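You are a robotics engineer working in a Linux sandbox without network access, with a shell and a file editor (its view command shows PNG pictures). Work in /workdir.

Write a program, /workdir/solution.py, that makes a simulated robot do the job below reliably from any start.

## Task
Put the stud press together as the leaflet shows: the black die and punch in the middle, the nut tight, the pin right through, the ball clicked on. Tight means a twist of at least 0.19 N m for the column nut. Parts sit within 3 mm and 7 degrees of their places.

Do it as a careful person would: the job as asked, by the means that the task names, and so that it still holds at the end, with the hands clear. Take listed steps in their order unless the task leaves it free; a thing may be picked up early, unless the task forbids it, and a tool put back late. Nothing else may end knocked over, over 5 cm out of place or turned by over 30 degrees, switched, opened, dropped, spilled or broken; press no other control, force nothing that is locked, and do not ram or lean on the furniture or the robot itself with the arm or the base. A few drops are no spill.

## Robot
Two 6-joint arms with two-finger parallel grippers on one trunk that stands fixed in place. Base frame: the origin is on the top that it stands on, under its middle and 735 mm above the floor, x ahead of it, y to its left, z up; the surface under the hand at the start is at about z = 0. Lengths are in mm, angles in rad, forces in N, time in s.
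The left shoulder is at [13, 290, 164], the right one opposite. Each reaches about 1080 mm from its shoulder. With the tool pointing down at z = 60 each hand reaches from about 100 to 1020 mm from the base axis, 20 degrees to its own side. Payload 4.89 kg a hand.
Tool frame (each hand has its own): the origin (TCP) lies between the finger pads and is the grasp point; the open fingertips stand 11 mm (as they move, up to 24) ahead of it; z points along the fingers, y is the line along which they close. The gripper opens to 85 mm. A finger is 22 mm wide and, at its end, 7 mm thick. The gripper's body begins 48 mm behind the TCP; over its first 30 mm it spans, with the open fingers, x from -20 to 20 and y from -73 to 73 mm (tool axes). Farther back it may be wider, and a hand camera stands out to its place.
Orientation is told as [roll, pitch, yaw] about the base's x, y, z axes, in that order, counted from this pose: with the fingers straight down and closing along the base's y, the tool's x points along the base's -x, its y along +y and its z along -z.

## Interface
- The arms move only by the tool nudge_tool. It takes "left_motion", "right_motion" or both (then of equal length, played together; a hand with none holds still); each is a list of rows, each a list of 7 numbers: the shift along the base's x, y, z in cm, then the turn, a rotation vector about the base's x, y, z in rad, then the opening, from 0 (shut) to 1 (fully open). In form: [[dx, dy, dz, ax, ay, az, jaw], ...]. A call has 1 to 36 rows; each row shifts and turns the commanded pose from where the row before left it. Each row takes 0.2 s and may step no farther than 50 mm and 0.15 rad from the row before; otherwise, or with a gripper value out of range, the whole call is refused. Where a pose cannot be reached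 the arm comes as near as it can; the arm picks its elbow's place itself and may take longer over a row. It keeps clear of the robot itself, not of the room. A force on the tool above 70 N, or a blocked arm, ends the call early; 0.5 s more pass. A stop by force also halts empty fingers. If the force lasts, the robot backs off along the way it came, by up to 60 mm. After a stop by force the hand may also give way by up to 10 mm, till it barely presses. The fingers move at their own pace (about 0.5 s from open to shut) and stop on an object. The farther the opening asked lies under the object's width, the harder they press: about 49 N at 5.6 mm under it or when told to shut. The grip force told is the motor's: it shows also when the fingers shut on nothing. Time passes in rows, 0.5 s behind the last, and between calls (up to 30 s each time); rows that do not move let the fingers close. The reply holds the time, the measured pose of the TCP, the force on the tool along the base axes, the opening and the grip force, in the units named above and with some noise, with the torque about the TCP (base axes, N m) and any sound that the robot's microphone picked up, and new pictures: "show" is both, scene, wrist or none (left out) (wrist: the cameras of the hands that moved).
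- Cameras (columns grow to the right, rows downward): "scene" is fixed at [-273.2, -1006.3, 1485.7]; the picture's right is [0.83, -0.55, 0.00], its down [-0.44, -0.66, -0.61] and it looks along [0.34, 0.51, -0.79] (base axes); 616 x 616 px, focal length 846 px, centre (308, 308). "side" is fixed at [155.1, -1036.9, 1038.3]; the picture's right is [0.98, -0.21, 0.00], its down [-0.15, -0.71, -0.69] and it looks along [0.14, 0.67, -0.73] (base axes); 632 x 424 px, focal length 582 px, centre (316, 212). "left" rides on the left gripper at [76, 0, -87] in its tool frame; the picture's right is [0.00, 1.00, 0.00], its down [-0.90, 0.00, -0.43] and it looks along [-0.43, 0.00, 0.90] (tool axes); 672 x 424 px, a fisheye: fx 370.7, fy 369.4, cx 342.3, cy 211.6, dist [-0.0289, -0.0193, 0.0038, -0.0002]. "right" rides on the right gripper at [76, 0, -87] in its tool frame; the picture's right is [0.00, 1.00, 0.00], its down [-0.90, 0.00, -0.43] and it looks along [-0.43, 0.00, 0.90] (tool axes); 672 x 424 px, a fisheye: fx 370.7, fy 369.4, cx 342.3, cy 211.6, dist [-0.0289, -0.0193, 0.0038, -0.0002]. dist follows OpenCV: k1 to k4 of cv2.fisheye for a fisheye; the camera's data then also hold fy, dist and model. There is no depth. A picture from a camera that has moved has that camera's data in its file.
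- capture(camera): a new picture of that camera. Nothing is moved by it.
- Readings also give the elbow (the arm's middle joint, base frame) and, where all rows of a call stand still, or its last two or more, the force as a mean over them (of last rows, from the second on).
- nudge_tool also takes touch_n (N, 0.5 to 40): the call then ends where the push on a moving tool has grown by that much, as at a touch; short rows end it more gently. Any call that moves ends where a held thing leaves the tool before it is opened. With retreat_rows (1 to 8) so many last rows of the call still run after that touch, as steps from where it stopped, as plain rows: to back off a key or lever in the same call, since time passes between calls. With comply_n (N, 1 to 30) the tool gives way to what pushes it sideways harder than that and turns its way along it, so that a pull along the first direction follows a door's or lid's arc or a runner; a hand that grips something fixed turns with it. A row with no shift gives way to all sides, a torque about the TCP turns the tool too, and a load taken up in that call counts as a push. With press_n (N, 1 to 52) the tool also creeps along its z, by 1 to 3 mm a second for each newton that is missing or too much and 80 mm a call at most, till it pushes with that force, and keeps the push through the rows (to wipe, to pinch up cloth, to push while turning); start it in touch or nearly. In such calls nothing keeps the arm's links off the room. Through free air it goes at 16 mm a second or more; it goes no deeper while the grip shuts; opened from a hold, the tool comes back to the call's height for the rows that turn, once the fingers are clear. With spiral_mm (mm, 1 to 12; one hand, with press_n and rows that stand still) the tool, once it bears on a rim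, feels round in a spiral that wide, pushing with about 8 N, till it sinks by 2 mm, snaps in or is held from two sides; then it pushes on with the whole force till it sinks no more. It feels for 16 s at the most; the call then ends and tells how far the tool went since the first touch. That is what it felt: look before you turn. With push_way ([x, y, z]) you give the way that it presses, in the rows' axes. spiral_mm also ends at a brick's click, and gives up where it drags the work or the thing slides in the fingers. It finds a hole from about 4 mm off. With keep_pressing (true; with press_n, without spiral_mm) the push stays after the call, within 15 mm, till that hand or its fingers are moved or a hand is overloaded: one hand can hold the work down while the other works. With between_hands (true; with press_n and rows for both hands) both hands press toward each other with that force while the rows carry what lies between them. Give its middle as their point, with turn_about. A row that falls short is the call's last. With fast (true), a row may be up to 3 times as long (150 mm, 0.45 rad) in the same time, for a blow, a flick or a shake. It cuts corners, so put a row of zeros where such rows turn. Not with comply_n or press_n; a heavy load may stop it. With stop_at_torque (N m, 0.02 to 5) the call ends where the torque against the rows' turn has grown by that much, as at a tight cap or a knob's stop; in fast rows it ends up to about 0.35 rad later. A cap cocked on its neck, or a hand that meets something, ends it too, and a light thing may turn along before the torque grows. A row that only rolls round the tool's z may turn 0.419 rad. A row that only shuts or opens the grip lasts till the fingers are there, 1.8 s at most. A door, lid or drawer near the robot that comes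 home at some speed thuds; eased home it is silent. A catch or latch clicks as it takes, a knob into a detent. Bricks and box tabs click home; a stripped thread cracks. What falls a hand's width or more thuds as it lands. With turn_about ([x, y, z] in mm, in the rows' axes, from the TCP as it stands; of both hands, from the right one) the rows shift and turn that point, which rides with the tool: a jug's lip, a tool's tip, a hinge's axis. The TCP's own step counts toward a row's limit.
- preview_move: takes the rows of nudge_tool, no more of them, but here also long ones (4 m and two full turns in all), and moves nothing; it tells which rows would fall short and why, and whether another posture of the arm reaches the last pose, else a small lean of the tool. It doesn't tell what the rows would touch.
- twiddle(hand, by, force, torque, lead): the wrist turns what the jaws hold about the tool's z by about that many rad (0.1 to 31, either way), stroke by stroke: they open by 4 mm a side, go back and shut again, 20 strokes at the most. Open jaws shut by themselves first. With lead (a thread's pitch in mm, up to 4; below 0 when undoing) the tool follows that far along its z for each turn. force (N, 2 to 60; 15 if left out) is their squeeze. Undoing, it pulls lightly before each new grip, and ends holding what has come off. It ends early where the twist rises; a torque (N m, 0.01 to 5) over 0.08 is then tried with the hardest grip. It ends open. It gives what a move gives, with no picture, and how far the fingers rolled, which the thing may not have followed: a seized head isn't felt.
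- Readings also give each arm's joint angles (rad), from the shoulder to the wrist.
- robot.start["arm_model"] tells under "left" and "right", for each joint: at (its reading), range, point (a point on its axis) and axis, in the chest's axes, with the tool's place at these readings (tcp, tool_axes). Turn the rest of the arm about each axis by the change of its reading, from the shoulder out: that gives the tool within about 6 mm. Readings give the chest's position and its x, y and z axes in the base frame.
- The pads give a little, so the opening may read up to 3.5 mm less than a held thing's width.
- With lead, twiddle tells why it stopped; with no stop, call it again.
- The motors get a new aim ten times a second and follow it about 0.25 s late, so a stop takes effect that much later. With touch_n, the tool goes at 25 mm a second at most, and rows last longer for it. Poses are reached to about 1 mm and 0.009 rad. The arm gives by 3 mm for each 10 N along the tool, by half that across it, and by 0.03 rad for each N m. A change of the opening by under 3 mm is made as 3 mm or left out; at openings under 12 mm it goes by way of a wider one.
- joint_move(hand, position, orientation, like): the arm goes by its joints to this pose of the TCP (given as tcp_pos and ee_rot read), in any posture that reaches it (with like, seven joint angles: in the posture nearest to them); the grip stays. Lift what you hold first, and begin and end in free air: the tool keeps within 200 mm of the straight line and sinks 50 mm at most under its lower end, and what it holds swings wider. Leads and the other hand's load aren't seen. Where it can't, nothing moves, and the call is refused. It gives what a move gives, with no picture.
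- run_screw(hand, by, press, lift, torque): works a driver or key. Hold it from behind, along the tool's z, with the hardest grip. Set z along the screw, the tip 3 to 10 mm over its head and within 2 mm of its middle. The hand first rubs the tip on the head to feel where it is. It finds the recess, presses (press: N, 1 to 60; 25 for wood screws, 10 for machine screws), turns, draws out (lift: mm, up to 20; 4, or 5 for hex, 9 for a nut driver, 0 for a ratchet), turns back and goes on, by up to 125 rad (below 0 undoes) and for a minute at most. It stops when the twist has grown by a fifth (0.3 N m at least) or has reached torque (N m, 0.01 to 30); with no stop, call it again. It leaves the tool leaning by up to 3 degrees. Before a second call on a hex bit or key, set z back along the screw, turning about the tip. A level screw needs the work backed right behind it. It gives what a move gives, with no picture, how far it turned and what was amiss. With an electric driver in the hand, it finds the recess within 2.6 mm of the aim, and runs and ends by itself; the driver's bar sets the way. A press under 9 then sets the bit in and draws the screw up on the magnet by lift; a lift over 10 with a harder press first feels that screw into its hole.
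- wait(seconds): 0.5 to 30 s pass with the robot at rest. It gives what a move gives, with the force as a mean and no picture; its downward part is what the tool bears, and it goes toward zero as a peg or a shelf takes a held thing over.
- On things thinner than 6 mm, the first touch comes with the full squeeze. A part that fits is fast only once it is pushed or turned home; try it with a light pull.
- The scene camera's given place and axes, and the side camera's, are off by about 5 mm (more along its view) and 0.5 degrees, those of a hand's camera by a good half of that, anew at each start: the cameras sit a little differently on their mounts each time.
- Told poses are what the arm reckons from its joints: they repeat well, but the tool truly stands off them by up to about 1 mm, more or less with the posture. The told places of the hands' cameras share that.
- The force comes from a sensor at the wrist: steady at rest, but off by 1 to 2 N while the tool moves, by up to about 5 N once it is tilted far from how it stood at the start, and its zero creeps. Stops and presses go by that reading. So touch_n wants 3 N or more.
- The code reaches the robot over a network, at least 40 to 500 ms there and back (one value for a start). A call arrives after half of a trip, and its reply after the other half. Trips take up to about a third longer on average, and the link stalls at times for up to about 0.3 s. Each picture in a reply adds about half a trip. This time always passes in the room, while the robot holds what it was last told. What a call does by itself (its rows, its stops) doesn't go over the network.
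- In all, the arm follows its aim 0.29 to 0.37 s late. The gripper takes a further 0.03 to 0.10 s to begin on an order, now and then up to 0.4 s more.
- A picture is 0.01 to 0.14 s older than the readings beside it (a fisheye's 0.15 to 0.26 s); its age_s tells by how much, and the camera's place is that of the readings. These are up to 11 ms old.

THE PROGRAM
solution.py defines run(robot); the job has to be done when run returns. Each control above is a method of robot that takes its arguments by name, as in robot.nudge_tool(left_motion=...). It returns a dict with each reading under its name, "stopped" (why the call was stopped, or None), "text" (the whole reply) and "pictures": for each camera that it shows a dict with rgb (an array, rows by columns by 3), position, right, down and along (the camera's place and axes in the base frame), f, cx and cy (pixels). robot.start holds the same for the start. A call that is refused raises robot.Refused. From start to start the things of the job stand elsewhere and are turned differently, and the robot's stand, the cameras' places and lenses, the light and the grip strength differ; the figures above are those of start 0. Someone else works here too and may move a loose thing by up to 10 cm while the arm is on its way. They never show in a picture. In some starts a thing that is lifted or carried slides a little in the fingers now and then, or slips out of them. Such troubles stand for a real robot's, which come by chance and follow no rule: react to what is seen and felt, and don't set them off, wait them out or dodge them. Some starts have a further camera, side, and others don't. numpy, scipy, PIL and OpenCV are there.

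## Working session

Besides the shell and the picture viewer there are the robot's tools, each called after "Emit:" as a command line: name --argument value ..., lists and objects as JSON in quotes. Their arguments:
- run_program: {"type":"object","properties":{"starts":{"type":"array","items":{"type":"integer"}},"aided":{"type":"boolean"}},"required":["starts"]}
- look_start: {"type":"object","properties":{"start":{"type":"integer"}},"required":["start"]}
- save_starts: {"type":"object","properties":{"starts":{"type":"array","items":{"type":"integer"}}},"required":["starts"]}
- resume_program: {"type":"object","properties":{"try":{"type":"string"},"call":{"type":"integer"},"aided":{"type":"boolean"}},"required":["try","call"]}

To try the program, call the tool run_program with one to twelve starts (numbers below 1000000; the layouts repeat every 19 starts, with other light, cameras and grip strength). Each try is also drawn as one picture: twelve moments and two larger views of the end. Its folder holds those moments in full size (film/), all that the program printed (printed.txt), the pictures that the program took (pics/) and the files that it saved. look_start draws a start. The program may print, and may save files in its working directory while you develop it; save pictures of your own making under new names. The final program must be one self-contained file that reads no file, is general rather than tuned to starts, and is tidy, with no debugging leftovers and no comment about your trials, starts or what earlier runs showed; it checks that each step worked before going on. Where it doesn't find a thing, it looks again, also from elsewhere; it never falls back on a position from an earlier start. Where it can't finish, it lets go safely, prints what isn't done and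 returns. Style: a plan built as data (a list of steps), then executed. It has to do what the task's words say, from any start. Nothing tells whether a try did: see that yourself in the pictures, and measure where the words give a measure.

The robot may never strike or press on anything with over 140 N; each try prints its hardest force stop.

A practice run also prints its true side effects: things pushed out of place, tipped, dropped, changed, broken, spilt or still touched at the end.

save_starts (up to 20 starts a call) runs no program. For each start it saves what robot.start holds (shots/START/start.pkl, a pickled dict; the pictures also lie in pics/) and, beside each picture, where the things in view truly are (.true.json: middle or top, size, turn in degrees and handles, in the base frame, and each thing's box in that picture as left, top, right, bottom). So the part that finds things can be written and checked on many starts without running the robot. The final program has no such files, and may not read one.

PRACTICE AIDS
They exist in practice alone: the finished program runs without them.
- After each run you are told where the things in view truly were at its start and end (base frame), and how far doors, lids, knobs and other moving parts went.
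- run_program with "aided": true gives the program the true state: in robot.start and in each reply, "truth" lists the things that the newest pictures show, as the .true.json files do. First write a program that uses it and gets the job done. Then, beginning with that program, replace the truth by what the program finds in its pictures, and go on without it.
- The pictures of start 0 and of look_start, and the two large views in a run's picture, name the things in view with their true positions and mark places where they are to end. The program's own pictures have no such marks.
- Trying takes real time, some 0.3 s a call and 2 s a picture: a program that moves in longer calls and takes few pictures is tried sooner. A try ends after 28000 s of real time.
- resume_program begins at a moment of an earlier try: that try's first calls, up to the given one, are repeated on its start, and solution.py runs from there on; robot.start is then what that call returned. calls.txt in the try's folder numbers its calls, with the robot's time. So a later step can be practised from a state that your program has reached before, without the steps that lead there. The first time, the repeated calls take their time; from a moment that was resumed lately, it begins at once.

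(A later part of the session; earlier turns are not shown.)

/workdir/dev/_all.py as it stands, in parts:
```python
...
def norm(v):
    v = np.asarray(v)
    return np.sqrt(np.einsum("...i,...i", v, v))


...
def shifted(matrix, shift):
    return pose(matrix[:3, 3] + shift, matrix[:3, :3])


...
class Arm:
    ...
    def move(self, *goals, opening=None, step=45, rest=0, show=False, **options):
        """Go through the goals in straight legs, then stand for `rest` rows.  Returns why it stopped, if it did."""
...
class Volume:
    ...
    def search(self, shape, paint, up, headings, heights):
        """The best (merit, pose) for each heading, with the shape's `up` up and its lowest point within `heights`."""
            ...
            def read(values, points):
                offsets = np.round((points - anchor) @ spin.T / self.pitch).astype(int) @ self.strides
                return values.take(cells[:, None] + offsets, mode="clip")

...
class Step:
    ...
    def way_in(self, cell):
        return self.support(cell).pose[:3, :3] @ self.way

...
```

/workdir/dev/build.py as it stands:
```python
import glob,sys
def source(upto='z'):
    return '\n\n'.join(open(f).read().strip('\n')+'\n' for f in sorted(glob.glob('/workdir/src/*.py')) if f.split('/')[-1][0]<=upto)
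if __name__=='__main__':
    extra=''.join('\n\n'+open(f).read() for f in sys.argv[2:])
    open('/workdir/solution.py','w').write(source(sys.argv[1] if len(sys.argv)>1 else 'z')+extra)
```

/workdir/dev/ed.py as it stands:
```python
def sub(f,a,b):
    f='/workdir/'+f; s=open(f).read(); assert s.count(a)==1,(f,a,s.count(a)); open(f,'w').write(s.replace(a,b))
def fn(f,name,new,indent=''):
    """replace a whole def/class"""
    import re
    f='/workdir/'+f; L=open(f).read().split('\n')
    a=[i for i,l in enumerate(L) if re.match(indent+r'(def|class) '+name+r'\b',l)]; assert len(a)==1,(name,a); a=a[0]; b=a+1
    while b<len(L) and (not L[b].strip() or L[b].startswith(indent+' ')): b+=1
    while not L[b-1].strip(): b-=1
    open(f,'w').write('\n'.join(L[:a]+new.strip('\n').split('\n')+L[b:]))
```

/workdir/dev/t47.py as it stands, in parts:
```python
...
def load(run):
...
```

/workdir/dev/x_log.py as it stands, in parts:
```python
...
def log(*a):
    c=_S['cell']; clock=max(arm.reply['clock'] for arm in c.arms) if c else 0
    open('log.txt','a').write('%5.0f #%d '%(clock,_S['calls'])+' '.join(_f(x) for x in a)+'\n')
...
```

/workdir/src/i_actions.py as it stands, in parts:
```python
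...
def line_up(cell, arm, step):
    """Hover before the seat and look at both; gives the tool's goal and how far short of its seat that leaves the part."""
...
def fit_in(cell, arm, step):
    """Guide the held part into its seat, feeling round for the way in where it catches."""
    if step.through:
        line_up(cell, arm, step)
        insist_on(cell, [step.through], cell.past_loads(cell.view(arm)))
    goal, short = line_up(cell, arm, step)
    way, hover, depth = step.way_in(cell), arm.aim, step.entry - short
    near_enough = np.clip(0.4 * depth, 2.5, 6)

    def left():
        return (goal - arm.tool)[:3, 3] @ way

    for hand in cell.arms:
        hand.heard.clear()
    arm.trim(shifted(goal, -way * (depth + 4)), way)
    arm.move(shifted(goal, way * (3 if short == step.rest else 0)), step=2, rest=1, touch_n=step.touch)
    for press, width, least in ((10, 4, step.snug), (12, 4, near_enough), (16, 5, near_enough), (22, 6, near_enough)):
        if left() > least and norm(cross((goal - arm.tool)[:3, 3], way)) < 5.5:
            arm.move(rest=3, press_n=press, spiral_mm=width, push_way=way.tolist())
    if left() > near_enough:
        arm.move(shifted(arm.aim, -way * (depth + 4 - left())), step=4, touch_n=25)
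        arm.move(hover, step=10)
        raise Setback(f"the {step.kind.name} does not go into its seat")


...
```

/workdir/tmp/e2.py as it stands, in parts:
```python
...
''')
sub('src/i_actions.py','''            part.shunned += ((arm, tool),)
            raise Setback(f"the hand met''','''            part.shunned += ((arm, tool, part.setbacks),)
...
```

```bash
cd /workdir && python3 - <<'EOF'
import glob,re
for f in sorted(glob.glob('runs/0[12][0-9]_start*/log.txt')):
    kind=None; prev=None
    L=open(f).read().split('\n')
    for i,l in enumerate(L):
        m=re.search(r'== STEP \d+ (.*) rss',l)
        if m: kind=m.group(1)
        if kind=='spring' and ' spiral ' in l and f>'runs/017':
            print(f.split('/')[1],L[i-1][:60] if 'touch' in L[i-1] else '   ...','|',l[:6],l[22:130])
EOF
sed -n '/STEP 9/,/STEP 10/p' runs/021_start13/log.txt | cut -c1-170;  sed -n '/STEP 7/,/STEP 8/p' runs/021_start29/log.txt | cut -c1-170
```

```text
017_start1   739 #196     touch off [0.5 0.1 2.7] F [-1.1 0.5 -0.3] w 1 |   750  off [0.3 -4.9 0.1] F [-0.4 0.6 -0.2] w 16.00 stopped in row 3 (right hand): it sank and bears again, or i 
017_start5   694 #194     touch off [0.0 -0.4 2.9] F [0.1 1.1 0.6] w 16 |   700  off [-1.3 2.0 -0.5] F [0.8 -0.4 0.8] w 16.80 stopped in row 3 (right hand): it sank and bears again, or i 
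017_start8   948 #226     touch off [-0.1 0.1 4.4] F [-0.9 -0.1 0.9] w  |   958  off [-10.2 1.1 4.2] F [0.1 -3.5 8.9] w 16.80  
017_start8    ... |   975  off [-9.7 0.7 4.2] F [1.2 1.0 7.2] w 16.80  
017_start8    ... |   992  off [-9.0 -0.1 4.2] F [0.5 2.5 8.0] w 16.80  
017_start8    ... |  1009  off [-8.8 -1.1 4.1] F [0.9 0.3 7.8] w 16.80  
017_start9   731 #181     touch off [0.2 0.5 3.7] F [0.2 0.3 0.5] w 16. |   738  off [-0.9 -1.1 -0.4] F [0.6 0.7 0.9] w 16.70 stopped in row 3 (right hand): it sank and bears again, or i 
020_start10   709 #165     touch off [0.8 -0.2 3.8] F [-0.2 0.3 1.2] w 1 |   718  off [-0.2 2.4 -0.3] F [0.3 0.2 1.2] w 15.60 stopped in row 3 (right hand): it sank and bears again, or i 
020_start10   759 #181     touch off [0.8 0.4 3.9] F [0.3 0.3 0.9] w 16. |   768  off [0.7 1.5 0.4] F [-0.2 0.0 0.8] w 16.80 stopped in row 3 (right hand): it sank and bears again, or i 
020_start15   940 #203     touch off [0.2 -0.1 3.3] F [0.7 -1.5 0.3] w 1 |   946  off [-1.5 1.0 -0.1] F [1.1 -2.1 0.7] w 15.60 stopped in row 3 (right hand): it sank and bears again, or i 
020_start15   994 #220     touch off [0.5 0.1 1.5] F [2.1 0.3 0.3] w 15. |  1011  off [1.2 -3.8 0.8] F [7.5 11.0 7.2] w 15.60  
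020_start18   789 #188     touch off [-0.3 -0.6 5.1] F [1.8 2.8 1.6] w 1 |   799  off [0.0 -0.9 1.1] F [1.7 3.7 2.0] w 15.70 stopped in row 3 (right hand): it sank and bears again, or i 
020_start2   821 #199     touch off [-0.1 0.2 2.4] F [0.5 1.4 2.4] w 15 |   833  off [-0.0 -0.5 -2.5] F [0.5 1.5 1.6] w 15.60 stopped in row 3 (left hand): it sank and bears again, or is 
020_start3   782 #207     touch off [0.4 0.1 4.5] F [0.8 0.9 0.5] w 15. |   790  off [-0.2 1.3 0.3] F [-0.2 1.2 0.5] w 15.70 stopped in row 3 (right hand): it sank and bears again, or i 
020_start4   613 #166     touch off [0.2 0.1 4.8] F [0.3 0.7 0.7] w 15. |   622  off [1.2 0.2 0.8] F [-0.3 0.4 0.4] w 15.70 stopped in row 3 (right hand): it sank and bears again, or i 
020_start7   881 #221     touch off [0.1 0.5 4.5] F [0.2 0.7 1.6] w 16. |   892  off [0.7 -1.7 1.5] F [0.1 -0.3 2.2] w 15.60 stopped in row 3 (right hand): it sank and bears again, or i 
021_start11   775 #183     touch off [0.4 -0.1 4.2] F [0.3 0.4 0.3] w 16 |   784  off [-0.3 1.4 0.5] F [0.0 0.3 0.5] w 16.60 stopped in row 3 (right hand): it sank and bears again, or i 
021_start13   689 #192     touch off [-0.0 0.3 1.7] F [-0.9 -0.4 0.1] w  |   698  off [-0.6 3.2 -2.0] F [-0.9 -0.3 0.3] w 15.50 stopped in row 3 (right hand): it sank and bears again, or i 
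021_start6   592 #155     touch off [0.2 0.6 4.1] F [-0.1 0.2 -0.1] w 1 |   601  off [0.1 1.4 0.4] F [0.4 0.6 0.4] w 15.90 stopped in row 3 (right hand): it sank and bears again, or i 
021_start6   631 #169     touch off [0.6 -0.4 4.1] F [0.4 -0.2 0.2] w 1 |   639  off [-1.2 -1.2 0.4] F [0.3 0.2 0.5] w 15.70 stopped in row 3 (right hand): it sank and bears again, or i 
021_start6   673 #185     touch off [0.1 0.7 4.4] F [0.2 0.2 -0.1] w 16 |   680  off [-0.7 -1.9 0.2] F [0.9 0.8 0.3] w 15.70 stopped in row 3 (right hand): it sank and bears again, or i 
022_start24   642 #147     touch off [0.1 0.1 4.7] F [0.2 0.0 1.5] w 16. |   652  off [-0.3 2.0 0.6] F [0.3 0.4 1.3] w 16.80 stopped in row 3 (right hand): it sank and bears again, or i 
022_start26   610 #157     touch off [0.4 0.6 5.2] F [0.1 -0.2 0.7] w 16 |   619  off [-0.7 0.1 1.0] F [0.1 -0.6 -0.3] w 16.80 stopped in row 3 (right hand): it sank and bears again, or i 
022_start26   719 #191     touch off [0.4 -0.3 2.8] F [1.1 -0.7 -1.4] w  |   729  off [0.3 -0.8 -0.1] F [1.4 -3.8 -0.6] w 16.80 stopped in row 3 (right hand): it sank and bears again, or i 
022_start28   707 #187     touch off [0.3 0.7 4.1] F [0.3 0.8 0.9] w 16. |   715  off [0.9 -1.6 0.2] F [-0.7 0.3 1.2] w 16.70 stopped in row 3 (right hand): it sank and bears again, or i 
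022_start42   605 #153     touch off [-0.1 0.1 4.0] F [0.7 0.1 0.4] w 15 |   616  off [0.1 -0.0 0.0] F [-0.4 0.3 -0.4] w 15.60 stopped in row 3 (right hand): it sank and bears again, or i 
  660 #181 == STEP 9 spring rss 319
  668 #183 examine spring ['v080', 'v081'] [208.8 -92.0 23.1] moved 0.40 tilt 0 [0.87] cpu0.8
  668 #183 choose_pick right lean 0 w 16 cost 0.18 mid [0.0 -0.0 19.1] rel 0 cpu0.1
  675 #185     like 0.91
  678 #187 reach_in corr [-0.1 0.4 -0.2] miss [0.8 -0.3 -0.3]  cpu0.0
  683 #189 pick_up width 15.50 F [-1.5 0.2 -0.1] cpu0.1
  685 #190 measure_hold v083 d [-1.5 0.9 -0.4] rot 0.03 sup 0.93 cpu0.2
  685 #190 line_up drift [0.2 -0.3 0.5 -0.1] short 0.00 lean 0 yaw 1.04 cpu0.4
  689 #192     touch off [-0.0 0.3 1.7] F [-0.9 -0.4 0.1] w 15.50 stopped in row 6 (right hand): the force on the tool changed 
  698 #193     spiral off [-0.6 3.2 -2.0] F [-0.9 -0.3 0.3] w 15.50 stopped in row 3 (right hand): it sank and bears again, or i 
  701 #195 is_seated spring True ['v084'] like 0.99 off [-0.8 -0.1 -0.6] drift [0.1 0.6 0.1 -4.2] cpu0.2
  701 #195 == STEP 10 brass punch rss 319
  607 #148 == STEP 7 spring rss 319
  617 #150 examine spring ['v065', 'v066'] [313.3 -489.6 12.2] moved 0.83 tilt 0 [0.94] cpu0.8
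  617 #150 choose_pick right lean 0 w 16 cost 0.53 mid [7.0 -0.0 19.1] rel 0 cpu0.3
  625 #152     like 0.96
  629 #154 reach_in corr [-0.0 1.3 0.4] miss [0.5 0.5 -0.1]  cpu0.0
  633 #156 pick_up width 15.60 F [-0.7 -0.3 -0.6] cpu0.1
  642 #158 measure_hold v068 d [-3.6 0.2 -1.2] rot 0.07 sup 0.93 cpu0.1
  642 #158 line_up drift [2.3 1.3 0.1 -0.0] short 0.00 lean 0 yaw 1.05 cpu0.6
  649 #162     touch off [0.8 0.2 1.0] F [-0.3 -0.2 0.0] w 15.60 stopped in row 7 (right hand): the force on the tool changed 
  652 #164 is_seated spring True ['v069'] like 0.92 off [-0.2 -0.6 -1.0] drift [0.1 0.2 -0.0 1.5] cpu0.2
  652 #164 == STEP 8 spring rss 319
```

```bash
cd /workdir && python3 - <<'EOF'
import glob,re,math
rows=[]
for f in sorted(glob.glob('runs/02[0-9]_start*/log.txt')):
    kind=None
    for l in open(f):
        m=re.search(r'== STEP \d+ (.*) rss',l)
        if m: kind=m.group(1)
        m=re.search(r'measure_hold \w+ d \[(.*?)\] rot (\S+)',l)
        if m: d=[float(x) for x in m.group(1).split()]; rot=float(m.group(2))
        m=re.search(r'touch off \[(.*?)\]',l)
        if m and kind=='spring': rows.append((round(math.hypot(d[0],d[2]),1),float(m.group(1).split()[2]),'stopped' in l))
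rows.sort()
print(' '.join('%.1f:%.1f%s'%(a,b,'' if c else '!') for a,b,c in rows))
EOF
```

```text
0.0:0.0 0.0:0.2 0.1:-0.8 0.1:-0.5 0.1:-0.5 0.1:-0.3 0.1:-0.3 0.1:-0.3 0.1:-0.2 0.1:-0.2 0.1:0.1 0.1:0.2 0.1:0.6 0.1:1.0 0.1:1.5 0.2:-0.5 0.2:-0.1 0.2:0.1 0.2:0.1 0.2:5.2 0.3:-0.2 0.3:3.3 0.3:3.9 0.3:4.8 0.4:-0.6 0.4:0.0 0.4:0.2 0.4:0.2 0.4:5.1 0.5:-0.1 0.5:0.0 0.5:0.1 0.6:-0.8 0.6:-0.2 0.6:-0.0 0.6:0.7 0.6:4.5 0.7:-0.2 0.7:0.1 0.7:0.3 0.7:4.1 0.8:-0.9 0.8:-0.5 0.8:-0.3 0.9:-0.3 0.9:-0.1 0.9:0.3 0.9:4.5 1.0:-0.4 1.0:-0.4 1.0:-0.3 1.0:-0.3 1.0:0.7 1.0:4.0 1.0:4.2 1.1:0.3 1.1:4.1 1.2:-0.2 1.2:-0.0 1.3:-1.4! 1.3:-0.4 1.3:-0.0 1.3:0.1 1.3:3.8 1.4:-0.4 1.5:-0.2 1.5:-0.0 1.6:-0.3 1.6:-0.2 1.6:1.7 1.6:4.1 1.6:4.4 1.7:2.8 1.7:4.7 1.9:2.4 2.1:-0.1 2.1:0.2 2.2:0.0 2.5:-0.5 3.5:-2.6! 3.8:0.5 3.8:0.6 3.8:1.0
```

```bash
cd /workdir && python3 - <<'EOF'
import sys; sys.path.insert(0,'dev')
from ed import *
sub('src/i_actions.py','''    goal, short = line_up(cell, arm, step)
    way, hover, depth = step.way_in(cell), arm.aim, step.entry - short
    near_enough = np.clip(0.4 * depth, 2.5, 6)
''','''    gripped = arm.load.grip.hold
    goal, short = line_up(cell, arm, step)
    way, hover, depth = step.way_in(cell), arm.aim, step.entry - short
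    snug, near_enough = step.snug, np.clip(0.4 * depth, 2.5, 6)
''')
sub('src/i_actions.py','''    arm.move(shifted(goal, way * (3 if short == step.rest else 0)), step=2, rest=1, touch_n=step.touch)
    for press, width, least in ((10, 4, step.snug),''','''    if arm.move(shifted(goal, way * (3 if short == step.rest else 0)), step=2, rest=1, touch_n=step.touch):
        slid = norm((arm.load.grip.hold - gripped)[:3, 3])  # by so much, a shallow seat's rim may be taken for its floor
        snug = min(snug, depth - 0.5 - 1.5 * slid)
    for press, width, least in ((10, 4, snug),''')
EOF
cat > dev/unused.py <<'EOF'
import ast,collections,build,re
src=build.source(); t=ast.parse(src)
words=collections.Counter(re.findall(r'[A-Za-z_]\w*',src))
for n in ast.walk(t):
    names=[]
    if isinstance(n,(ast.FunctionDef,ast.ClassDef)): names=[n.name]
    elif isinstance(n,(ast.Import,ast.ImportFrom)): names=[a.asname or a.name for a in n.names]
    elif isinstance(n,ast.Name) and isinstance(n.ctx,ast.Store): names=[n.id]
    elif isinstance(n,ast.Attribute) and isinstance(n.ctx,ast.Store): names=[n.attr]
    for x in names:
        if words[x]<2 and not x.startswith('_') and x!='run': print('unused',x,n.lineno)
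for f in ast.walk(t):
    if isinstance(f,ast.FunctionDef):
        loads={n.id for n in ast.walk(f) if isinstance(n,ast.Name) and isinstance(n.ctx,ast.Load)}
        for a in [a.arg for a in f.args.args]+[n.id for n in ast.walk(f) if isinstance(n,ast.Name) and isinstance(n.ctx,ast.Store)]:
            if a not in loads and a not in('_','self'): print('local unused',f.name,a)
L=src.split('\n'); print(len(L),'lines; >120:',sum(len(l)>120 for l in L),'>130:',sum(len(l)>130 for l in L),'max',max(map(len,L)))
EOF
cd dev && python3 unused.py; cd .. && python3 dev/build.py z dev/x_log.py && python3 -c "import solution"
```

```text
local unused plain_picks cost
2152 lines; >120: 62 >130: 15 max 140
```

Emit:
run_program --starts '[30,31,32,34,35,36,37,38,40,41]' --aided true

```text
start 30: the program ran to its end; ended at 951 s after 295 calls; force stops 0; side effects: none; picture: runs/023_start30/film.png
truly, at the start (base frame, mm): edge fence middle [163.0, 295.0, 24.0], turned -6.0 degrees; press head middle [414.0, 205.0, 48.0], turned -90.0 degrees; thick washer middle [330.0, 335.0, 23.0], turned -90.0 degrees; stud die middle [235.0, -245.0, 26.0], turned -90.0 degrees; return spring middle [267.0, -346.0, 23.0], turned -145.0 degrees; stud punch middle [355.0, -245.0, 43.0], turned -90.0 degrees; eyelet die middle [218.0, -325.0, 24.0], turned 8.0 degrees; return spring middle [273.0, -65.0, 23.0], turned 129.0 degrees; eyelet punch middle [380.0, -295.0, 43.0], turned -43.0 degrees; stud die middle [235.0, -180.0, 26.0], turned -90.0 degrees; return spring middle [211.0, -132.0, 23.0], turned -38.0 degrees; stud punch middle [355.0, -180.0, 43.0], turned -90.0 degrees; press lever middle [467.0, -220.0, 58.0], turned -90.0 degrees; pivot pin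 middle [449.0, -344.0, 27.0], turned 24.0 degrees; column nut middle [414.0, 365.0, 19.0], turned -54.0 degrees; handle ball middle [491.0, 399.0, 26.0], turned 82.0 degrees
truly, at the end (base frame, mm): edge fence middle [378.0, -11.0, 46.0], turned -90.0 degrees; press head middle [404.0, -11.0, 123.0], turned -90.0 degrees; thick washer middle [459.0, -10.0, 159.0], turned -142.0 degrees; stud die middle [346.0, 42.0, 44.0], turned -82.0 degrees; return spring middle [346.0, 42.0, 114.0], turned -98.0 degrees; stud punch middle [346.0, 42.0, 106.0], turned -55.0 degrees; eyelet die middle [346.0, -10.0, 44.0], turned 14.0 degrees; return spring middle [345.0, -63.0, 114.0], turned 129.0 degrees; eyelet punch middle [346.0, -10.0, 106.0], turned 3.0 degrees; stud die middle [345.0, -62.0, 44.0], turned -104.0 degrees; return spring middle [345.0, -10.0, 114.0], turned -69.0 degrees; stud punch middle [346.0, -63.0, 106.0], turned -89.0 degrees; press lever middle [364.0, -10.0, 185.0], turned -90.0 degrees; pivot pin middle [402.0, -18.0, 147.0], turned 8.0 degrees; column nut middle [458.0, -10.0, 170.0], turned 143.0 degrees; handle ball middle [322.0, -10.0, 232.0], turned 10.0 degrees
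The press is assembled.

start 31: the program ran to its end; ended at 822 s after 227 calls; force stops 0; side effects: none; picture: runs/023_start31/film.png
truly, at the start (base frame, mm): edge fence middle [182.0, 242.0, 25.0], turned 134.0 degrees; press head middle [368.0, 202.0, 48.0], turned -162.0 degrees; thick washer middle [330.0, 335.0, 23.0], turned -90.0 degrees; stud die middle [251.0, -226.0, 24.0], turned -3.0 degrees; return spring middle [411.0, -315.0, 23.0], turned 134.0 degrees; stud punch middle [334.0, -241.0, 43.0], turned 129.0 degrees; eyelet die middle [193.0, -305.0, 13.0], turned -84.0 degrees; return spring middle [433.0, -450.0, 8.0], turned 178.0 degrees; eyelet punch middle [344.0, -342.0, 43.0], turned 13.0 degrees; stud die middle [216.0, -140.0, 24.0], turned -60.0 degrees; return spring middle [220.0, -390.0, 23.0], turned 63.0 degrees; stud punch middle [283.0, -113.0, 43.0], turned -5.0 degrees; press lever middle [557.0, -336.0, 53.0], turned 82.0 degrees; pivot pin middle [449.0, -344.0, 27.0], turned 24.0 degrees; column nut middle [386.0, 389.0, 19.0], turned -129.0 degrees; handle ball middle [499.0, 369.0, 26.0], turned -94.0 degrees
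truly, at the end (base frame, mm): edge fence middle [378.0, -10.0, 46.0], turned 90.0 degrees; press head middle [403.0, -10.0, 122.0], turned -90.0 degrees; thick washer middle [457.0, -11.0, 160.0], turned -135.0 degrees; stud die middle [345.0, 42.0, 44.0], turned 12.0 degrees; return spring middle [411.0, -315.0, 23.0], turned 134.0 degrees; stud punch middle [334.0, -241.0, 43.0], turned 129.0 degrees; eyelet die middle [345.0, -10.0, 44.0], turned 133.0 degrees; return spring middle [433.0, -450.0, 8.0], turned 178.0 degrees; eyelet punch middle [344.0, -342.0, 43.0], turned 13.0 degrees; stud die middle [345.0, -62.0, 44.0], turned -69.0 degrees; return spring middle [220.0, -390.0, 23.0], turned 63.0 degrees; stud punch middle [283.0, -113.0, 43.0], turned -5.0 degrees; press lever middle [557.0, -336.0, 53.0], turned 82.0 degrees; pivot pin middle [449.0, -344.0, 27.0], turned 6.0 degrees; column nut middle [394.0, 281.0, 27.0], turned 118.0 degrees; handle ball middle [499.0, 369.0, 26.0], turned -94.0 degrees
Setback: the nut has left the fingers.
Setback: the fingers did not close on the nut as they should.
Setback: the fingers did not close on the nut as they should.
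Stopping: the nut is nowhere to be seen.
Not in place: nut, spring, spring, spring, brass punch, black punch, brass punch, lever, pin, ball.

start 32: the program ran to its end; ended at 1036 s after 292 calls; force stops 0; side effects: none; picture: runs/023_start32/film.png
truly, at the start (base frame, mm): edge fence middle [222.0, 211.0, 28.0], turned 41.0 degrees; press head middle [414.0, 305.0, 48.0], turned -90.0 degrees; thick washer middle [330.0, 435.0, 23.0], turned -90.0 degrees; stud die middle [235.0, -145.0, 26.0], turned -90.0 degrees; return spring middle [196.0, -254.0, 12.0], turned 89.0 degrees; stud punch middle [355.0, -145.0, 43.0], turned -90.0 degrees; eyelet die middle [245.0, -238.0, 20.0], turned -161.0 degrees; return spring middle [337.0, -313.0, 23.0], turned 67.0 degrees; eyelet punch middle [298.0, -180.0, 43.0], turned 131.0 degrees; stud die middle [255.0, -54.0, 20.0], turned 148.0 degrees; return spring middle [209.0, -93.0, 23.0], turned -70.0 degrees; stud punch middle [287.0, -20.0, 43.0], turned 34.0 degrees; press lever middle [465.0, -131.0, 58.0], turned -167.0 degrees; pivot pin middle [449.0, -244.0, 27.0], turned 24.0 degrees; column nut middle [394.0, 486.0, 19.0], turned -127.0 degrees; handle ball middle [525.0, 459.0, 26.0], turned 23.0 degrees
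truly, at the end (base frame, mm): edge fence middle [378.0, 90.0, 46.0], turned 90.0 degrees; press head middle [404.0, 90.0, 123.0], turned -90.0 degrees; thick washer middle [459.0, 90.0, 159.0], turned -135.0 degrees; stud die middle [345.0, 142.0, 44.0], turned -90.0 degrees; return spring middle [346.0, 90.0, 114.0], turned -165.0 degrees; stud punch middle [346.0, 143.0, 106.0], turned -75.0 degrees; eyelet die middle [345.0, 90.0, 44.0], turned 144.0 degrees; return spring middle [346.0, 143.0, 114.0], turned 114.0 degrees; eyelet punch middle [346.0, 90.0, 106.0], turned 147.0 degrees; stud die middle [345.0, 38.0, 44.0], turned 145.0 degrees; return spring middle [346.0, 38.0, 114.0], turned -54.0 degrees; stud punch middle [346.0, 38.0, 106.0], turned 33.0 degrees; press lever middle [364.0, 91.0, 185.0], turned -91.0 degrees; pivot pin middle [402.0, 83.0, 147.0], turned 8.0 degrees; column nut middle [458.0, 90.0, 170.0], turned 43.0 degrees; handle ball middle [322.0, 92.0, 232.0], turned -68.0 degrees
The press is assembled.

start 34: the program ran to its end; ended at 1001 s after 304 calls; force stops 0; side effects: none; picture: runs/023_start34/film.png
truly, at the start (base frame, mm): edge fence middle [103.0, 111.0, 23.0], turned -41.0 degrees; press head middle [364.0, 255.0, 48.0], turned -90.0 degrees; thick washer middle [280.0, 385.0, 23.0], turned -90.0 degrees; stud die middle [185.0, -195.0, 26.0], turned -90.0 degrees; return spring middle [157.0, -108.0, 23.0], turned 47.0 degrees; stud punch middle [305.0, -195.0, 43.0], turned -90.0 degrees; eyelet die middle [142.0, -217.0, 13.0], turned -167.0 degrees; return spring middle [507.0, -340.0, 8.0], turned -88.0 degrees; eyelet punch middle [293.0, -235.0, 43.0], turned 119.0 degrees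; stud die middle [221.0, -57.0, 24.0], turned 87.0 degrees; return spring middle [441.0, -300.0, 23.0], turned -15.0 degrees; stud punch middle [305.0, -130.0, 43.0], turned -90.0 degrees; press lever middle [398.0, -171.0, 58.0], turned -98.0 degrees; pivot pin middle [399.0, -294.0, 27.0], turned 24.0 degrees; column nut middle [388.0, 425.0, 19.0], turned 42.0 degrees; handle ball middle [473.0, 430.0, 26.0], turned 178.0 degrees
truly, at the end (base frame, mm): edge fence middle [329.0, 40.0, 46.0], turned -90.0 degrees; press head middle [354.0, 40.0, 123.0], turned -90.0 degrees; thick washer middle [409.0, 40.0, 159.0], turned -117.0 degrees; stud die middle [295.0, -12.0, 44.0], turned -92.0 degrees; return spring middle [295.0, 40.0, 114.0], turned -15.0 degrees; stud punch middle [296.0, -12.0, 106.0], turned -79.0 degrees; eyelet die middle [296.0, 40.0, 44.0], turned 179.0 degrees; return spring middle [295.0, -12.0, 114.0], turned 143.0 degrees; eyelet punch middle [296.0, 40.0, 106.0], turned 145.0 degrees; stud die middle [295.0, 92.0, 44.0], turned 84.0 degrees; return spring middle [296.0, 92.0, 114.0], turned 35.0 degrees; stud punch middle [296.0, 92.0, 106.0], turned -75.0 degrees; press lever middle [312.0, 40.0, 185.0], turned -91.0 degrees; pivot pin middle [351.0, 32.0, 147.0], turned 8.0 degrees; column nut middle [408.0, 40.0, 170.0], turned -134.0 degrees; handle ball middle [270.0, 41.0, 232.0], turned 115.0 degrees
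Setback: the brass die has left the fingers.
The press is assembled.

start 35: the program ran to its end; ended at 967 s after 297 calls; force stops 0; side effects: none; picture: runs/023_start35/film.png
truly, at the start (base frame, mm): edge fence middle [193.0, 119.0, 27.0], turned 172.0 degrees; press head middle [414.0, 205.0, 48.0], turned -90.0 degrees; thick washer middle [330.0, 335.0, 23.0], turned -90.0 degrees; stud die middle [235.0, -245.0, 26.0], turned -90.0 degrees; return spring middle [388.0, -170.0, 23.0], turned 165.0 degrees; stud punch middle [355.0, -245.0, 43.0], turned -90.0 degrees; eyelet die middle [211.0, -309.0, 24.0], turned -157.0 degrees; return spring middle [394.0, -389.0, 23.0], turned -155.0 degrees; eyelet punch middle [310.0, -276.0, 43.0], turned 81.0 degrees; stud die middle [235.0, -180.0, 26.0], turned -90.0 degrees; return spring middle [253.0, -358.0, 23.0], turned 81.0 degrees; stud punch middle [355.0, -180.0, 43.0], turned -90.0 degrees; press lever middle [467.0, -220.0, 58.0], turned -90.0 degrees; pivot pin middle [450.0, -344.0, 27.0], turned 24.0 degrees; column nut middle [470.0, 313.0, 19.0], turned 66.0 degrees; handle ball middle [529.0, 244.0, 26.0], turned -74.0 degrees
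truly, at the end (base frame, mm): edge fence middle [378.0, -9.0, 46.0], turned 90.0 degrees; press head middle [404.0, -10.0, 123.0], turned -90.0 degrees; thick washer middle [459.0, -10.0, 159.0], turned -122.0 degrees; stud die middle [345.0, -62.0, 44.0], turned -85.0 degrees; return spring middle [346.0, -62.0, 114.0], turned -157.0 degrees; stud punch middle [346.0, 42.0, 106.0], turned -56.0 degrees; eyelet die middle [345.0, -10.0, 44.0], turned 64.0 degrees; return spring middle [346.0, -10.0, 114.0], turned -111.0 degrees; eyelet punch middle [346.0, -11.0, 106.0], turned 107.0 degrees; stud die middle [345.0, 42.0, 44.0], turned -90.0 degrees; return spring middle [346.0, 42.0, 114.0], turned 127.0 degrees; stud punch middle [346.0, -62.0, 106.0], turned -85.0 degrees; press lever middle [363.0, -10.0, 185.0], turned -91.0 degrees; pivot pin middle [401.0, -18.0, 147.0], turned 7.0 degrees; column nut middle [458.0, -10.0, 170.0], turned -99.0 degrees; handle ball middle [321.0, -9.0, 232.0], turned -179.0 degrees
The press is assembled.

start 36: the program ran to its end; ended at 1009 s after 293 calls; force stops 0; side effects: none; picture: runs/023_start36/film.png
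truly, at the start (base frame, mm): edge fence middle [237.0, 159.0, 28.0], turned -56.0 degrees; press head middle [380.0, 214.0, 48.0], turned -92.0 degrees; thick washer middle [330.0, 335.0, 23.0], turned -90.0 degrees; stud die middle [235.0, -245.0, 26.0], turned -90.0 degrees; return spring middle [404.0, -401.0, 23.0], turned -129.0 degrees; stud punch middle [355.0, -245.0, 43.0], turned -90.0 degrees; eyelet die middle [191.0, -336.0, 13.0], turned -113.0 degrees; return spring middle [266.0, -337.0, 23.0], turned -52.0 degrees; eyelet punch middle [321.0, -304.0, 43.0], turned -120.0 degrees; stud die middle [281.0, -126.0, 24.0], turned 13.0 degrees; return spring middle [237.0, -38.0, 23.0], turned -111.0 degrees; stud punch middle [369.0, -205.0, 43.0], turned 160.0 degrees; press lever middle [467.0, -220.0, 58.0], turned -90.0 degrees; pivot pin middle [449.0, -344.0, 27.0], turned 24.0 degrees; column nut middle [413.0, 360.0, 19.0], turned -176.0 degrees; handle ball middle [551.0, 363.0, 17.0], turned 40.0 degrees
truly, at the end (base frame, mm): edge fence middle [379.0, -10.0, 46.0], turned -90.0 degrees; press head middle [404.0, -10.0, 123.0], turned -90.0 degrees; thick washer middle [459.0, -10.0, 159.0], turned -136.0 degrees; stud die middle [345.0, -62.0, 44.0], turned -91.0 degrees; return spring middle [345.0, -62.0, 114.0], turned -65.0 degrees; stud punch middle [346.0, 42.0, 106.0], turned -63.0 degrees; eyelet die middle [345.0, -10.0, 44.0], turned -106.0 degrees; return spring middle [345.0, 42.0, 114.0], turned -8.0 degrees; eyelet punch middle [346.0, -10.0, 106.0], turned -88.0 degrees; stud die middle [346.0, 42.0, 44.0], turned 16.0 degrees; return spring middle [345.0, -10.0, 114.0], turned -110.0 degrees; stud punch middle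 [345.0, -62.0, 106.0], turned 174.0 degrees; press lever middle [364.0, -9.0, 185.0], turned -90.0 degrees; pivot pin middle [402.0, -17.0, 147.0], turned 39.0 degrees; column nut middle [458.0, -10.0, 170.0], turned 24.0 degrees; handle ball middle [322.0, -10.0, 232.0], turned -24.0 degrees
The press is assembled.

start 37: the program ran to its end; ended at 1090 s after 337 calls; force stops 0; side effects: none; picture: runs/023_start37/film.png
truly, at the start (base frame, mm): edge fence middle [176.0, 104.0, 7.0], turned 98.0 degrees; press head middle [439.0, 212.0, 48.0], turned -65.0 degrees; thick washer middle [330.0, 335.0, 23.0], turned -90.0 degrees; stud die middle [235.0, -245.0, 26.0], turned -90.0 degrees; return spring middle [238.0, -147.0, 23.0], turned -91.0 degrees; stud punch middle [355.0, -245.0, 43.0], turned -90.0 degrees; eyelet die middle [262.0, -317.0, 24.0], turned 44.0 degrees; return spring middle [183.0, -341.0, 8.0], turned -91.0 degrees; eyelet punch middle [344.0, -340.0, 43.0], turned 127.0 degrees; stud die middle [236.0, -94.0, 24.0], turned 69.0 degrees; return spring middle [288.0, -139.0, 23.0], turned -23.0 degrees; stud punch middle [347.0, -141.0, 43.0], turned -41.0 degrees; press lever middle [464.0, -200.0, 58.0], turned 25.0 degrees; pivot pin middle [449.0, -344.0, 27.0], turned 24.0 degrees; column nut middle [413.0, 373.0, 19.0], turned -141.0 degrees; handle ball middle [521.0, 433.0, 16.0], turned -51.0 degrees
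truly, at the end (base frame, mm): edge fence middle [378.0, -10.0, 46.0], turned -90.0 degrees; press head middle [404.0, -10.0, 123.0], turned -90.0 degrees; thick washer middle [459.0, -10.0, 159.0], turned -139.0 degrees; stud die middle [345.0, -62.0, 44.0], turned -92.0 degrees; return spring middle [346.0, 42.0, 114.0], turned -96.0 degrees; stud punch middle [346.0, 42.0, 106.0], turned -64.0 degrees; eyelet die middle [345.0, -10.0, 58.0], turned -99.0 degrees; return spring middle [345.0, -62.0, 114.0], turned 9.0 degrees; eyelet punch middle [346.0, -10.0, 106.0], turned 172.0 degrees; stud die middle [345.0, 42.0, 44.0], turned 67.0 degrees; return spring middle [346.0, -10.0, 114.0], turned -23.0 degrees; stud punch middle [346.0, -62.0, 106.0], turned -39.0 degrees; press lever middle [364.0, -10.0, 185.0], turned -90.0 degrees; pivot pin middle [402.0, -17.0, 147.0], turned 103.0 degrees; column nut middle [458.0, -10.0, 170.0], turned 56.0 degrees; handle ball middle [322.0, -10.0, 232.0], turned 165.0 degrees
Setback: the brass punch has left the fingers.
The press is assembled.

start 38: the program ran to its end; ended at 1037 s after 303 calls; force stops 0; side effects: none; picture: runs/023_start38/film.png
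truly, at the start (base frame, mm): edge fence middle [208.0, 226.0, 28.0], turned -114.0 degrees; press head middle [464.0, 169.0, 48.0], turned -179.0 degrees; thick washer middle [330.0, 285.0, 23.0], turned -90.0 degrees; stud die middle [235.0, -295.0, 26.0], turned -90.0 degrees; return spring middle [261.0, -342.0, 23.0], turned -19.0 degrees; stud punch middle [355.0, -295.0, 43.0], turned -90.0 degrees; eyelet die middle [222.0, -337.0, 24.0], turned 94.0 degrees; return spring middle [262.0, -455.0, 23.0], turned 112.0 degrees; eyelet punch middle [389.0, -390.0, 43.0], turned -178.0 degrees; stud die middle [280.0, -155.0, 24.0], turned 42.0 degrees; return spring middle [287.0, -36.0, 23.0], turned 105.0 degrees; stud punch middle [347.0, -201.0, 43.0], turned 8.0 degrees; press lever middle [462.0, -262.0, 58.0], turned -32.0 degrees; pivot pin middle [450.0, -394.0, 27.0], turned 24.0 degrees; column nut middle [404.0, 350.0, 19.0], turned 77.0 degrees; handle ball middle [629.0, 301.0, 15.0], turned -58.0 degrees
truly, at the end (base frame, mm): edge fence middle [378.0, -59.0, 46.0], turned -90.0 degrees; press head middle [404.0, -60.0, 123.0], turned -90.0 degrees; thick washer middle [459.0, -60.0, 159.0], turned -133.0 degrees; stud die middle [345.0, -8.0, 44.0], turned -61.0 degrees; return spring middle [345.0, -8.0, 114.0], turned 29.0 degrees; stud punch middle [346.0, -8.0, 106.0], turned -48.0 degrees; eyelet die middle [345.0, -60.0, 44.0], turned 60.0 degrees; return spring middle [346.0, -61.0, 114.0], turned 139.0 degrees; eyelet punch middle [346.0, -60.0, 106.0], turned -133.0 degrees; stud die middle [346.0, -112.0, 44.0], turned 41.0 degrees; return spring middle [346.0, -112.0, 114.0], turned -44.0 degrees; stud punch middle [346.0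, -112.0, 106.0], turned 22.0 degrees; press lever middle [363.0, -59.0, 185.0], turned -90.0 degrees; pivot pin middle [402.0, -67.0, 147.0], turned 7.0 degrees; column nut middle [458.0, -60.0, 170.0], turned -81.0 degrees; handle ball middle [321.0, -59.0, 232.0], turned -133.0 degrees
The press is assembled.

start 40: the program ran to its end; ended at 1084 s after 307 calls; force stops 0; side effects: none; picture: runs/023_start40/film.png
truly, at the start (base frame, mm): edge fence middle [89.0, 92.0, 17.0], turned -79.0 degrees; press head middle [364.0, 205.0, 48.0], turned -90.0 degrees; thick washer middle [280.0, 335.0, 23.0], turned -90.0 degrees; stud die middle [194.0, -266.0, 24.0], turned -147.0 degrees; return spring middle [357.0, -450.0, 8.0], turned 177.0 degrees; stud punch middle [305.0, -245.0, 43.0], turned -90.0 degrees; eyelet die middle [190.0, -343.0, 24.0], turned -81.0 degrees; return spring middle [474.0, -94.0, 23.0], turned 61.0 degrees; eyelet punch middle [282.0, -309.0, 43.0], turned -20.0 degrees; stud die middle [185.0, -180.0, 26.0], turned -90.0 degrees; return spring middle [215.0, -72.0, 23.0], turned 138.0 degrees; stud punch middle [279.0, -157.0, 43.0], turned 70.0 degrees; press lever middle [409.0, -219.0, 58.0], turned -90.0 degrees; pivot pin middle [400.0, -344.0, 27.0], turned 24.0 degrees; column nut middle [392.0, 317.0, 19.0], turned 2.0 degrees; handle ball middle [477.0, 330.0, 26.0], turned 149.0 degrees
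truly, at the end (base frame, mm): edge fence middle [328.0, -9.0, 46.0], turned -90.0 degrees; press head middle [354.0, -10.0, 123.0], turned -90.0 degrees; thick washer middle [409.0, -10.0, 159.0], turned 45.0 degrees; stud die middle [295.0, 42.0, 44.0], turned 162.0 degrees; return spring middle [297.0, -63.0, 114.0], turned -52.0 degrees; stud punch middle [296.0, -63.0, 106.0], turned -70.0 degrees; eyelet die middle [295.0, -10.0, 44.0], turned -71.0 degrees; return spring middle [296.0, 41.0, 114.0], turned 82.0 degrees; eyelet punch middle [296.0, -11.0, 106.0], turned 22.0 degrees; stud die middle [295.0, -62.0, 44.0], turned -89.0 degrees; return spring middle [296.0, -11.0, 114.0], turned 123.0 degrees; stud punch middle [296.0, 41.0, 106.0], turned 76.0 degrees; press lever middle [314.0, -10.0, 185.0], turned -91.0 degrees; pivot pin middle [352.0, -18.0, 147.0], turned 8.0 degrees; column nut middle [408.0, -10.0, 170.0], turned -169.0 degrees; handle ball middle [272.0, -10.0, 232.0], turned 75.0 degrees
The press is assembled.

start 41: the program ran to its end; ended at 1141 s after 332 calls; force stops 0; side effects: none; picture: runs/023_start41/film.png
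truly, at the start (base frame, mm): edge fence middle [189.0, 286.0, 26.0], turned 162.0 degrees; press head middle [414.0, 155.0, 48.0], turned -90.0 degrees; thick washer middle [330.0, 285.0, 23.0], turned -90.0 degrees; stud die middle [243.0, -325.0, 20.0], turned -95.0 degrees; return spring middle [422.0, -492.0, 12.0], turned 75.0 degrees; stud punch middle [355.0, -295.0, 43.0], turned -90.0 degrees; eyelet die middle [269.0, -379.0, 24.0], turned 102.0 degrees; return spring middle [508.0, -412.0, 23.0], turned 152.0 degrees; eyelet punch middle [314.0, -339.0, 43.0], turned 176.0 degrees; stud die middle [257.0, -159.0, 24.0], turned 81.0 degrees; return spring middle [210.0, -65.0, 23.0], turned -132.0 degrees; stud punch middle [355.0, -230.0, 43.0], turned -90.0 degrees; press lever middle [467.0, -270.0, 58.0], turned -90.0 degrees; pivot pin middle [449.0, -394.0, 27.0], turned 24.0 degrees; column nut middle [463.0, 383.0, 8.0], turned 26.0 degrees; handle ball middle [519.0, 350.0, 26.0], turned -112.0 degrees
truly, at the end (base frame, mm): edge fence middle [378.0, -59.0, 46.0], turned 90.0 degrees; press head middle [404.0, -60.0, 123.0], turned -90.0 degrees; thick washer middle [459.0, -60.0, 159.0], turned -135.0 degrees; stud die middle [345.0, -112.0, 44.0], turned 159.0 degrees; return spring middle [346.0, -8.0, 114.0], turned -145.0 degrees; stud punch middle [346.0, -7.0, 106.0], turned -55.0 degrees; eyelet die middle [345.0, -59.0, 44.0], turned 129.0 degrees; return spring middle [346.0, -60.0, 114.0], turned -158.0 degrees; eyelet punch middle [346.0, -59.0, 106.0], turned -154.0 degrees; stud die middle [345.0, -8.0, 44.0], turned 81.0 degrees; return spring middle [346.0, -112.0, 114.0], turned -157.0 degrees; stud punch middle [346.0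, -112.0, 106.0], turned -81.0 degrees; press lever middle [363.0, -59.0, 185.0], turned -91.0 degrees; pivot pin middle [401.0, -67.0, 147.0], turned 7.0 degrees; column nut middle [458.0, -60.0, 170.0], turned -66.0 degrees; handle ball middle [322.0, -59.0, 232.0], turned 173.0 degrees
Setback: the brass die cannot be fitted as it is held.
Setback: the fingers did not close on the spring as they should.
The press is assembled.
```

```bash
cd /workdir
sed -n '/STEP 6/,$p' runs/023_start31/log.txt | cut -c1-210; echo ======; sed -n '/STEP 1 /,/STEP 5/p' runs/023_start37/log.txt | cut -c1-190
```

```text
  364 #120 == STEP 6 nut rss 320
  372 #122 examine nut ['v055', 'v056'] [387.1 390.0 18.9] moved 0.71 tilt 0 [0.69] cpu1.2
  372 #122 choose_pick left lean 0 w 30 cost 0.27 mid [-0.0 0.0 20.4] rel 0 cpu0.1
  378 #124     like 0.75
  382 #126 reach_in corr [-0.7 -0.2 -0.3] miss [-0.0 0.2 0.5]  cpu0.0
  386 #128 pick_up width 30.80 F [-0.5 -0.2 -1.4] cpu0.1
  386 #129     STOP stopped in row 4 (left hand): the held thing left the tool; the commanded pose is now the measured one  _m
  388 #129 !! line_up the nut has left the fingers
  388 #129 !! fit_in the nut has left the fingers
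  434 #137 examine nut ['v062', 'v063', 'v064', 'v065'] [390.6 312.6 19.0] moved 7.41 tilt 180 [0.43] cpu5.8
  434 #137 examine nut ['v062', 'v063', 'v064', 'v065'] [390.6 312.6 19.0] moved 136.96 tilt 180 [0.43] cpu14.7
  434 #137 choose_pick left lean 0 w 30 cost 0.80 mid [0.0 0.0 19.6] rel 180 cpu0.2
  443 #139     like 0.39
  446 #141 reach_in corr [-0.7 -0.3 -0.1] miss [0.8 -0.3 -0.1]  cpu0.0
  450 #144 !! pick_up the fingers did not close on the nut as they should
  470 #148 examine nut ['v067', 'v068', 'v069', 'v070'] [377.9 311.1 21.4] moved 12.95 tilt 22 [0.46] cpu6.0
  470 #148 choose_pick left lean 7 w 30 cost 0.27 mid [0.6 0.0 20.3] rel 15 cpu0.1
  480 #150     like 0.31
  483 #152 reach_in corr [-0.5 -0.1 -0.4] miss [0.1 -0.1 0.8]  cpu0.0
  487 #155 !! pick_up the fingers did not close on the nut as they should
  512 #159 examine nut [] [377.9 311.1 21.4] moved 0.00 tilt 22 [0.31] cpu5.3
  543 #171 survey ball[500 369 24]/0 spring[411 -316 25]/2 spring[220 -390 24]/14 bpunch[344 -343 43]/1 pin[450 -345 27]/97 punch[334 -242 43]/0 punch[283 -113 43]/1 lever[556 -337 52]/21 spring[433 -450 8]/95 
  583 #175 examine nut [] [341.6 -41.9 73.8] moved 0.00 tilt 15 [0.33] cpu7.0
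  610 #180 examine nut [] [329.6 339.1 26.3] moved 0.00 tilt 89 [0.42] cpu5.0
  644 #192 survey ball[500 369 24]/0 spring[411 -316 25]/2 spring[220 -390 24]/14 bpunch[344 -343 43]/1 pin[450 -345 27]/97 punch[334 -242 43]/0 punch[283 -114 43]/0 lever[556 -337 52]/21 spring[433 -450 8]/95 
  714 #201 examine nut [] [406.2 39.1 41.2] moved 0.00 tilt 82 [0.24] cpu6.3
  714 #201 examine nut [] [406.2 39.1 41.2] moved 104.93 tilt 82 [0.24] cpu13.6
  752 #208 examine nut [] [394.7 280.1 24.9] moved 0.00 tilt 50 [0.36] cpu5.5
  752 #208 examine nut [] [394.7 280.1 24.9] moved 150.53 tilt 50 [0.36] cpu9.0
  784 #220 survey ball[500 369 24]/0 spring[411 -316 25]/2 spring[220 -390 24]/14 bpunch[344 -343 43]/1 pin[450 -345 27]/97 punch[334 -242 43]/0 punch[282 -113 43]/0 lever[556 -337 52]/21 spring[433 -450 8]/95 
  815 #225 examine nut [] [335.6 338.9 28.1] moved 0.00 tilt 87 [0.4] cpu4.8
  815 #225 !! seek the nut is nowhere to be seen
  815 #225 !! carry_out the nut is nowhere to be seen
  822 #227 END
======
  130 #39 == STEP 1 black die rss 320
  153 #43 examine black die ['v030', 'v031'] [233.4 -359.1 10.1] moved 0.98 tilt 0 [0.75] cpu1.1
  153 #43 examine black die ['v030', 'v031'] [233.4 -359.1 10.1] moved 51.50 tilt 0 [0.75] cpu2.2
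  153 #43 choose_pick right lean 15 w 21.20 cost 1.10 mid [-2.5 -0.0 31.9] rel 15 cpu0.5
  159 #45     like 0.82
  162 #47 reach_in corr [0.2 -1.0 0.1] miss [-0.4 0.5 0.3]  cpu0.0
  167 #49 pick_up width 21.90 F [-0.3 -0.5 -0.7] cpu0.1
  170 #50 measure_hold v033 d [-0.0 0.6 -0.3] rot -0.20 sup 0.78 cpu0.2
  170 #50 line_up drift [0.1 -0.4 -0.0 -0.1] short 0.00 lean 15 yaw 1.04 cpu0.4
  175 #52     touch off [-0.2 -0.4 0.8] F [-0.2 -0.1 0.7] w 21.90 stopped in row 11 (right hand): the force on the tool change 
  178 #54 is_seated black die True ['v034'] like 0.90 off [0.4 0.6 1.0] drift [-0.1 0.1 -0.1 -1.0] cpu0.2
  178 #54 == STEP 2 brass die rss 320
  203 #58 examine brass die [] [447.2 -364.6 33.0] moved 0.00 tilt 7 [0.24] cpu3.5
  233 #70 survey ball[521 433 16]/1 bpunch[344 -341 43]/0 nut[414 373 19]/3 fence[176 104 6]/86 spring[237 -147 23]/1 washer[331 335 22]/3 punch[354 -246 42]/1 spring[287 -139 22]/1 pin[449 
  247 #72 examine brass die ['v051', 'v052'] [234.2 -245.6 25.1] moved 0.27 tilt 0 [0.82] cpu1.0
  247 #72 choose_pick right lean 0 w 21.20 cost 0.70 mid [0.0 -0.0 30.3] rel 0 cpu0.2
  253 #74     like 0.80
  256 #76 reach_in corr [-0.2 0.2 0.4] miss [-0.1 -0.1 -0.3]  cpu0.0
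  261 #78 pick_up width 21.90 F [0.3 0.0 -0.5] cpu0.1
  264 #79 measure_hold v054 d [0.3 0.1 -0.4] rot -0.19 sup 0.79 cpu0.2
  264 #79 line_up drift [-0.1 -0.5 0.3 0.4] short 0.00 lean 0 yaw 0.78 cpu0.4
  268 #81     touch off [0.2 0.7 -0.9] F [0.2 0.4 0.9] w 21.90 stopped in row 12 (right hand): the force on the tool change 
  272 #83 is_seated brass die True ['v055'] like 0.75 off [0.8 0.5 -0.2] drift [-0.4 0.2 0.5 1.0] cpu0.2
  272 #83 == STEP 3 fence rss 320
  274 #84 is_seated brass die True ['v056'] like 0.91 off [-0.0 0.4 0.0] drift [0.3 0.4 0.3 1.3] cpu0.2
  274 #84 is_seated black die True ['v056'] like 0.83 off [0.2 0.8 0.0] drift [0.3 0.4 0.3 1.3] cpu0.2
  274 #84 is_seated brass die True ['v056'] like 0.93 off [0.2 0.9 -0.7] drift [0.3 0.4 0.3 1.3] cpu0.2
  288 #87 examine fence ['v057', 'v058'] [176.7 104.2 6.7] moved 1.09 tilt 90 [0.83] cpu2.4
  288 #87 choose_pick left lean 0 w 33.50 cost 1.40 mid [-32.0 0.0 21.6] rel 90 cpu1.3
  294 #89     like 0.92
  298 #91 reach_in corr [-0.0 0.3 0.5] miss [-0.1 0.1 0.2]  cpu0.0
  302 #93 pick_up width 33.90 F [-0.1 -0.5 -1.6] cpu0.1
  313 #96     like 0.92
  317 #98 reach_in corr [-0.7 -0.5 -0.3] miss [1.1 0.5 -0.4]  cpu0.0
  323 #102 hand_over right width 14.10 [293.9 -41.9 155.3] 55 cpu0.7
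  338 #105 measure_hold v061 d [0.2 0.9 -0.2] rot 0.35 sup 0.84 cpu0.2
  338 #105 line_up drift [0.7 0.2 0.0 1.0] short 0.00 lean 0 yaw 1.57 cpu0.6
  345 #109     touch off [-0.5 0.6 0.4] F [-0.5 -0.9 0.6] w 14.10 stopped in row 12 (right hand): the force on the tool change 
  348 #111 is_seated fence True ['v062'] like 0.97 off [-0.1 -0.8 2.2] drift [0.2 0.3 0.0 0.0] cpu0.2
  348 #111 == STEP 4 head rss 320
  351 #112 is_seated brass die True ['v063'] like 0.83 off [0.5 0.3 0.2] drift [-0.4 0.6 0.2 -0.1] cpu0.2
  351 #112 is_seated black die True ['v063'] like 0.83 off [0.3 0.9 0.4] drift [-0.4 0.6 0.2 -0.1] cpu0.2
  351 #112 is_seated brass die True ['v063'] like 0.86 off [0.1 -0.6 1.3] drift [-0.4 0.6 0.2 -0.1] cpu0.2
  351 #112 is_seated fence True ['v063'] like 0.91 off [0.2 0.3 0.9] drift [-0.4 0.6 0.2 -0.1] cpu0.2
  358 #114 examine head ['v064', 'v065'] [440.4 211.9 47.6] moved 0.59 tilt 0 [0.67] cpu3.6
  358 #114 choose_pick left lean 0 w 36.60 cost 0.12 mid [-0.3 0.0 30.0] rel 0 cpu0.3
  368 #116     like 0.71
  372 #118 reach_in corr [-0.9 0.0 -0.3] miss [-0.2 0.3 -0.2]  cpu0.0
  377 #120 pick_up width 36.90 F [0.2 0.3 -5.6] cpu0.1
  383 #122 measure_hold v067 d [-0.2 0.3 -0.0] rot -0.22 sup 0.66 cpu0.5
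  383 #122 line_up drift [1.2 1.6 0.6 3.7] short 0.00 lean 0 yaw 0.00 cpu0.7
  397 #126     touch off [0.3 0.5 -0.8] F [0.2 -0.2 -5.5] w 36.90 stopped in row 13 (left hand): the force on the tool changed 
  400 #128 is_seated head True ['v068'] like 0.73 off [0.4 -0.2 -1.6] drift [-0.0 -0.2 0.2 1.0] cpu0.2
  400 #128 == STEP 5 washer rss 320
```

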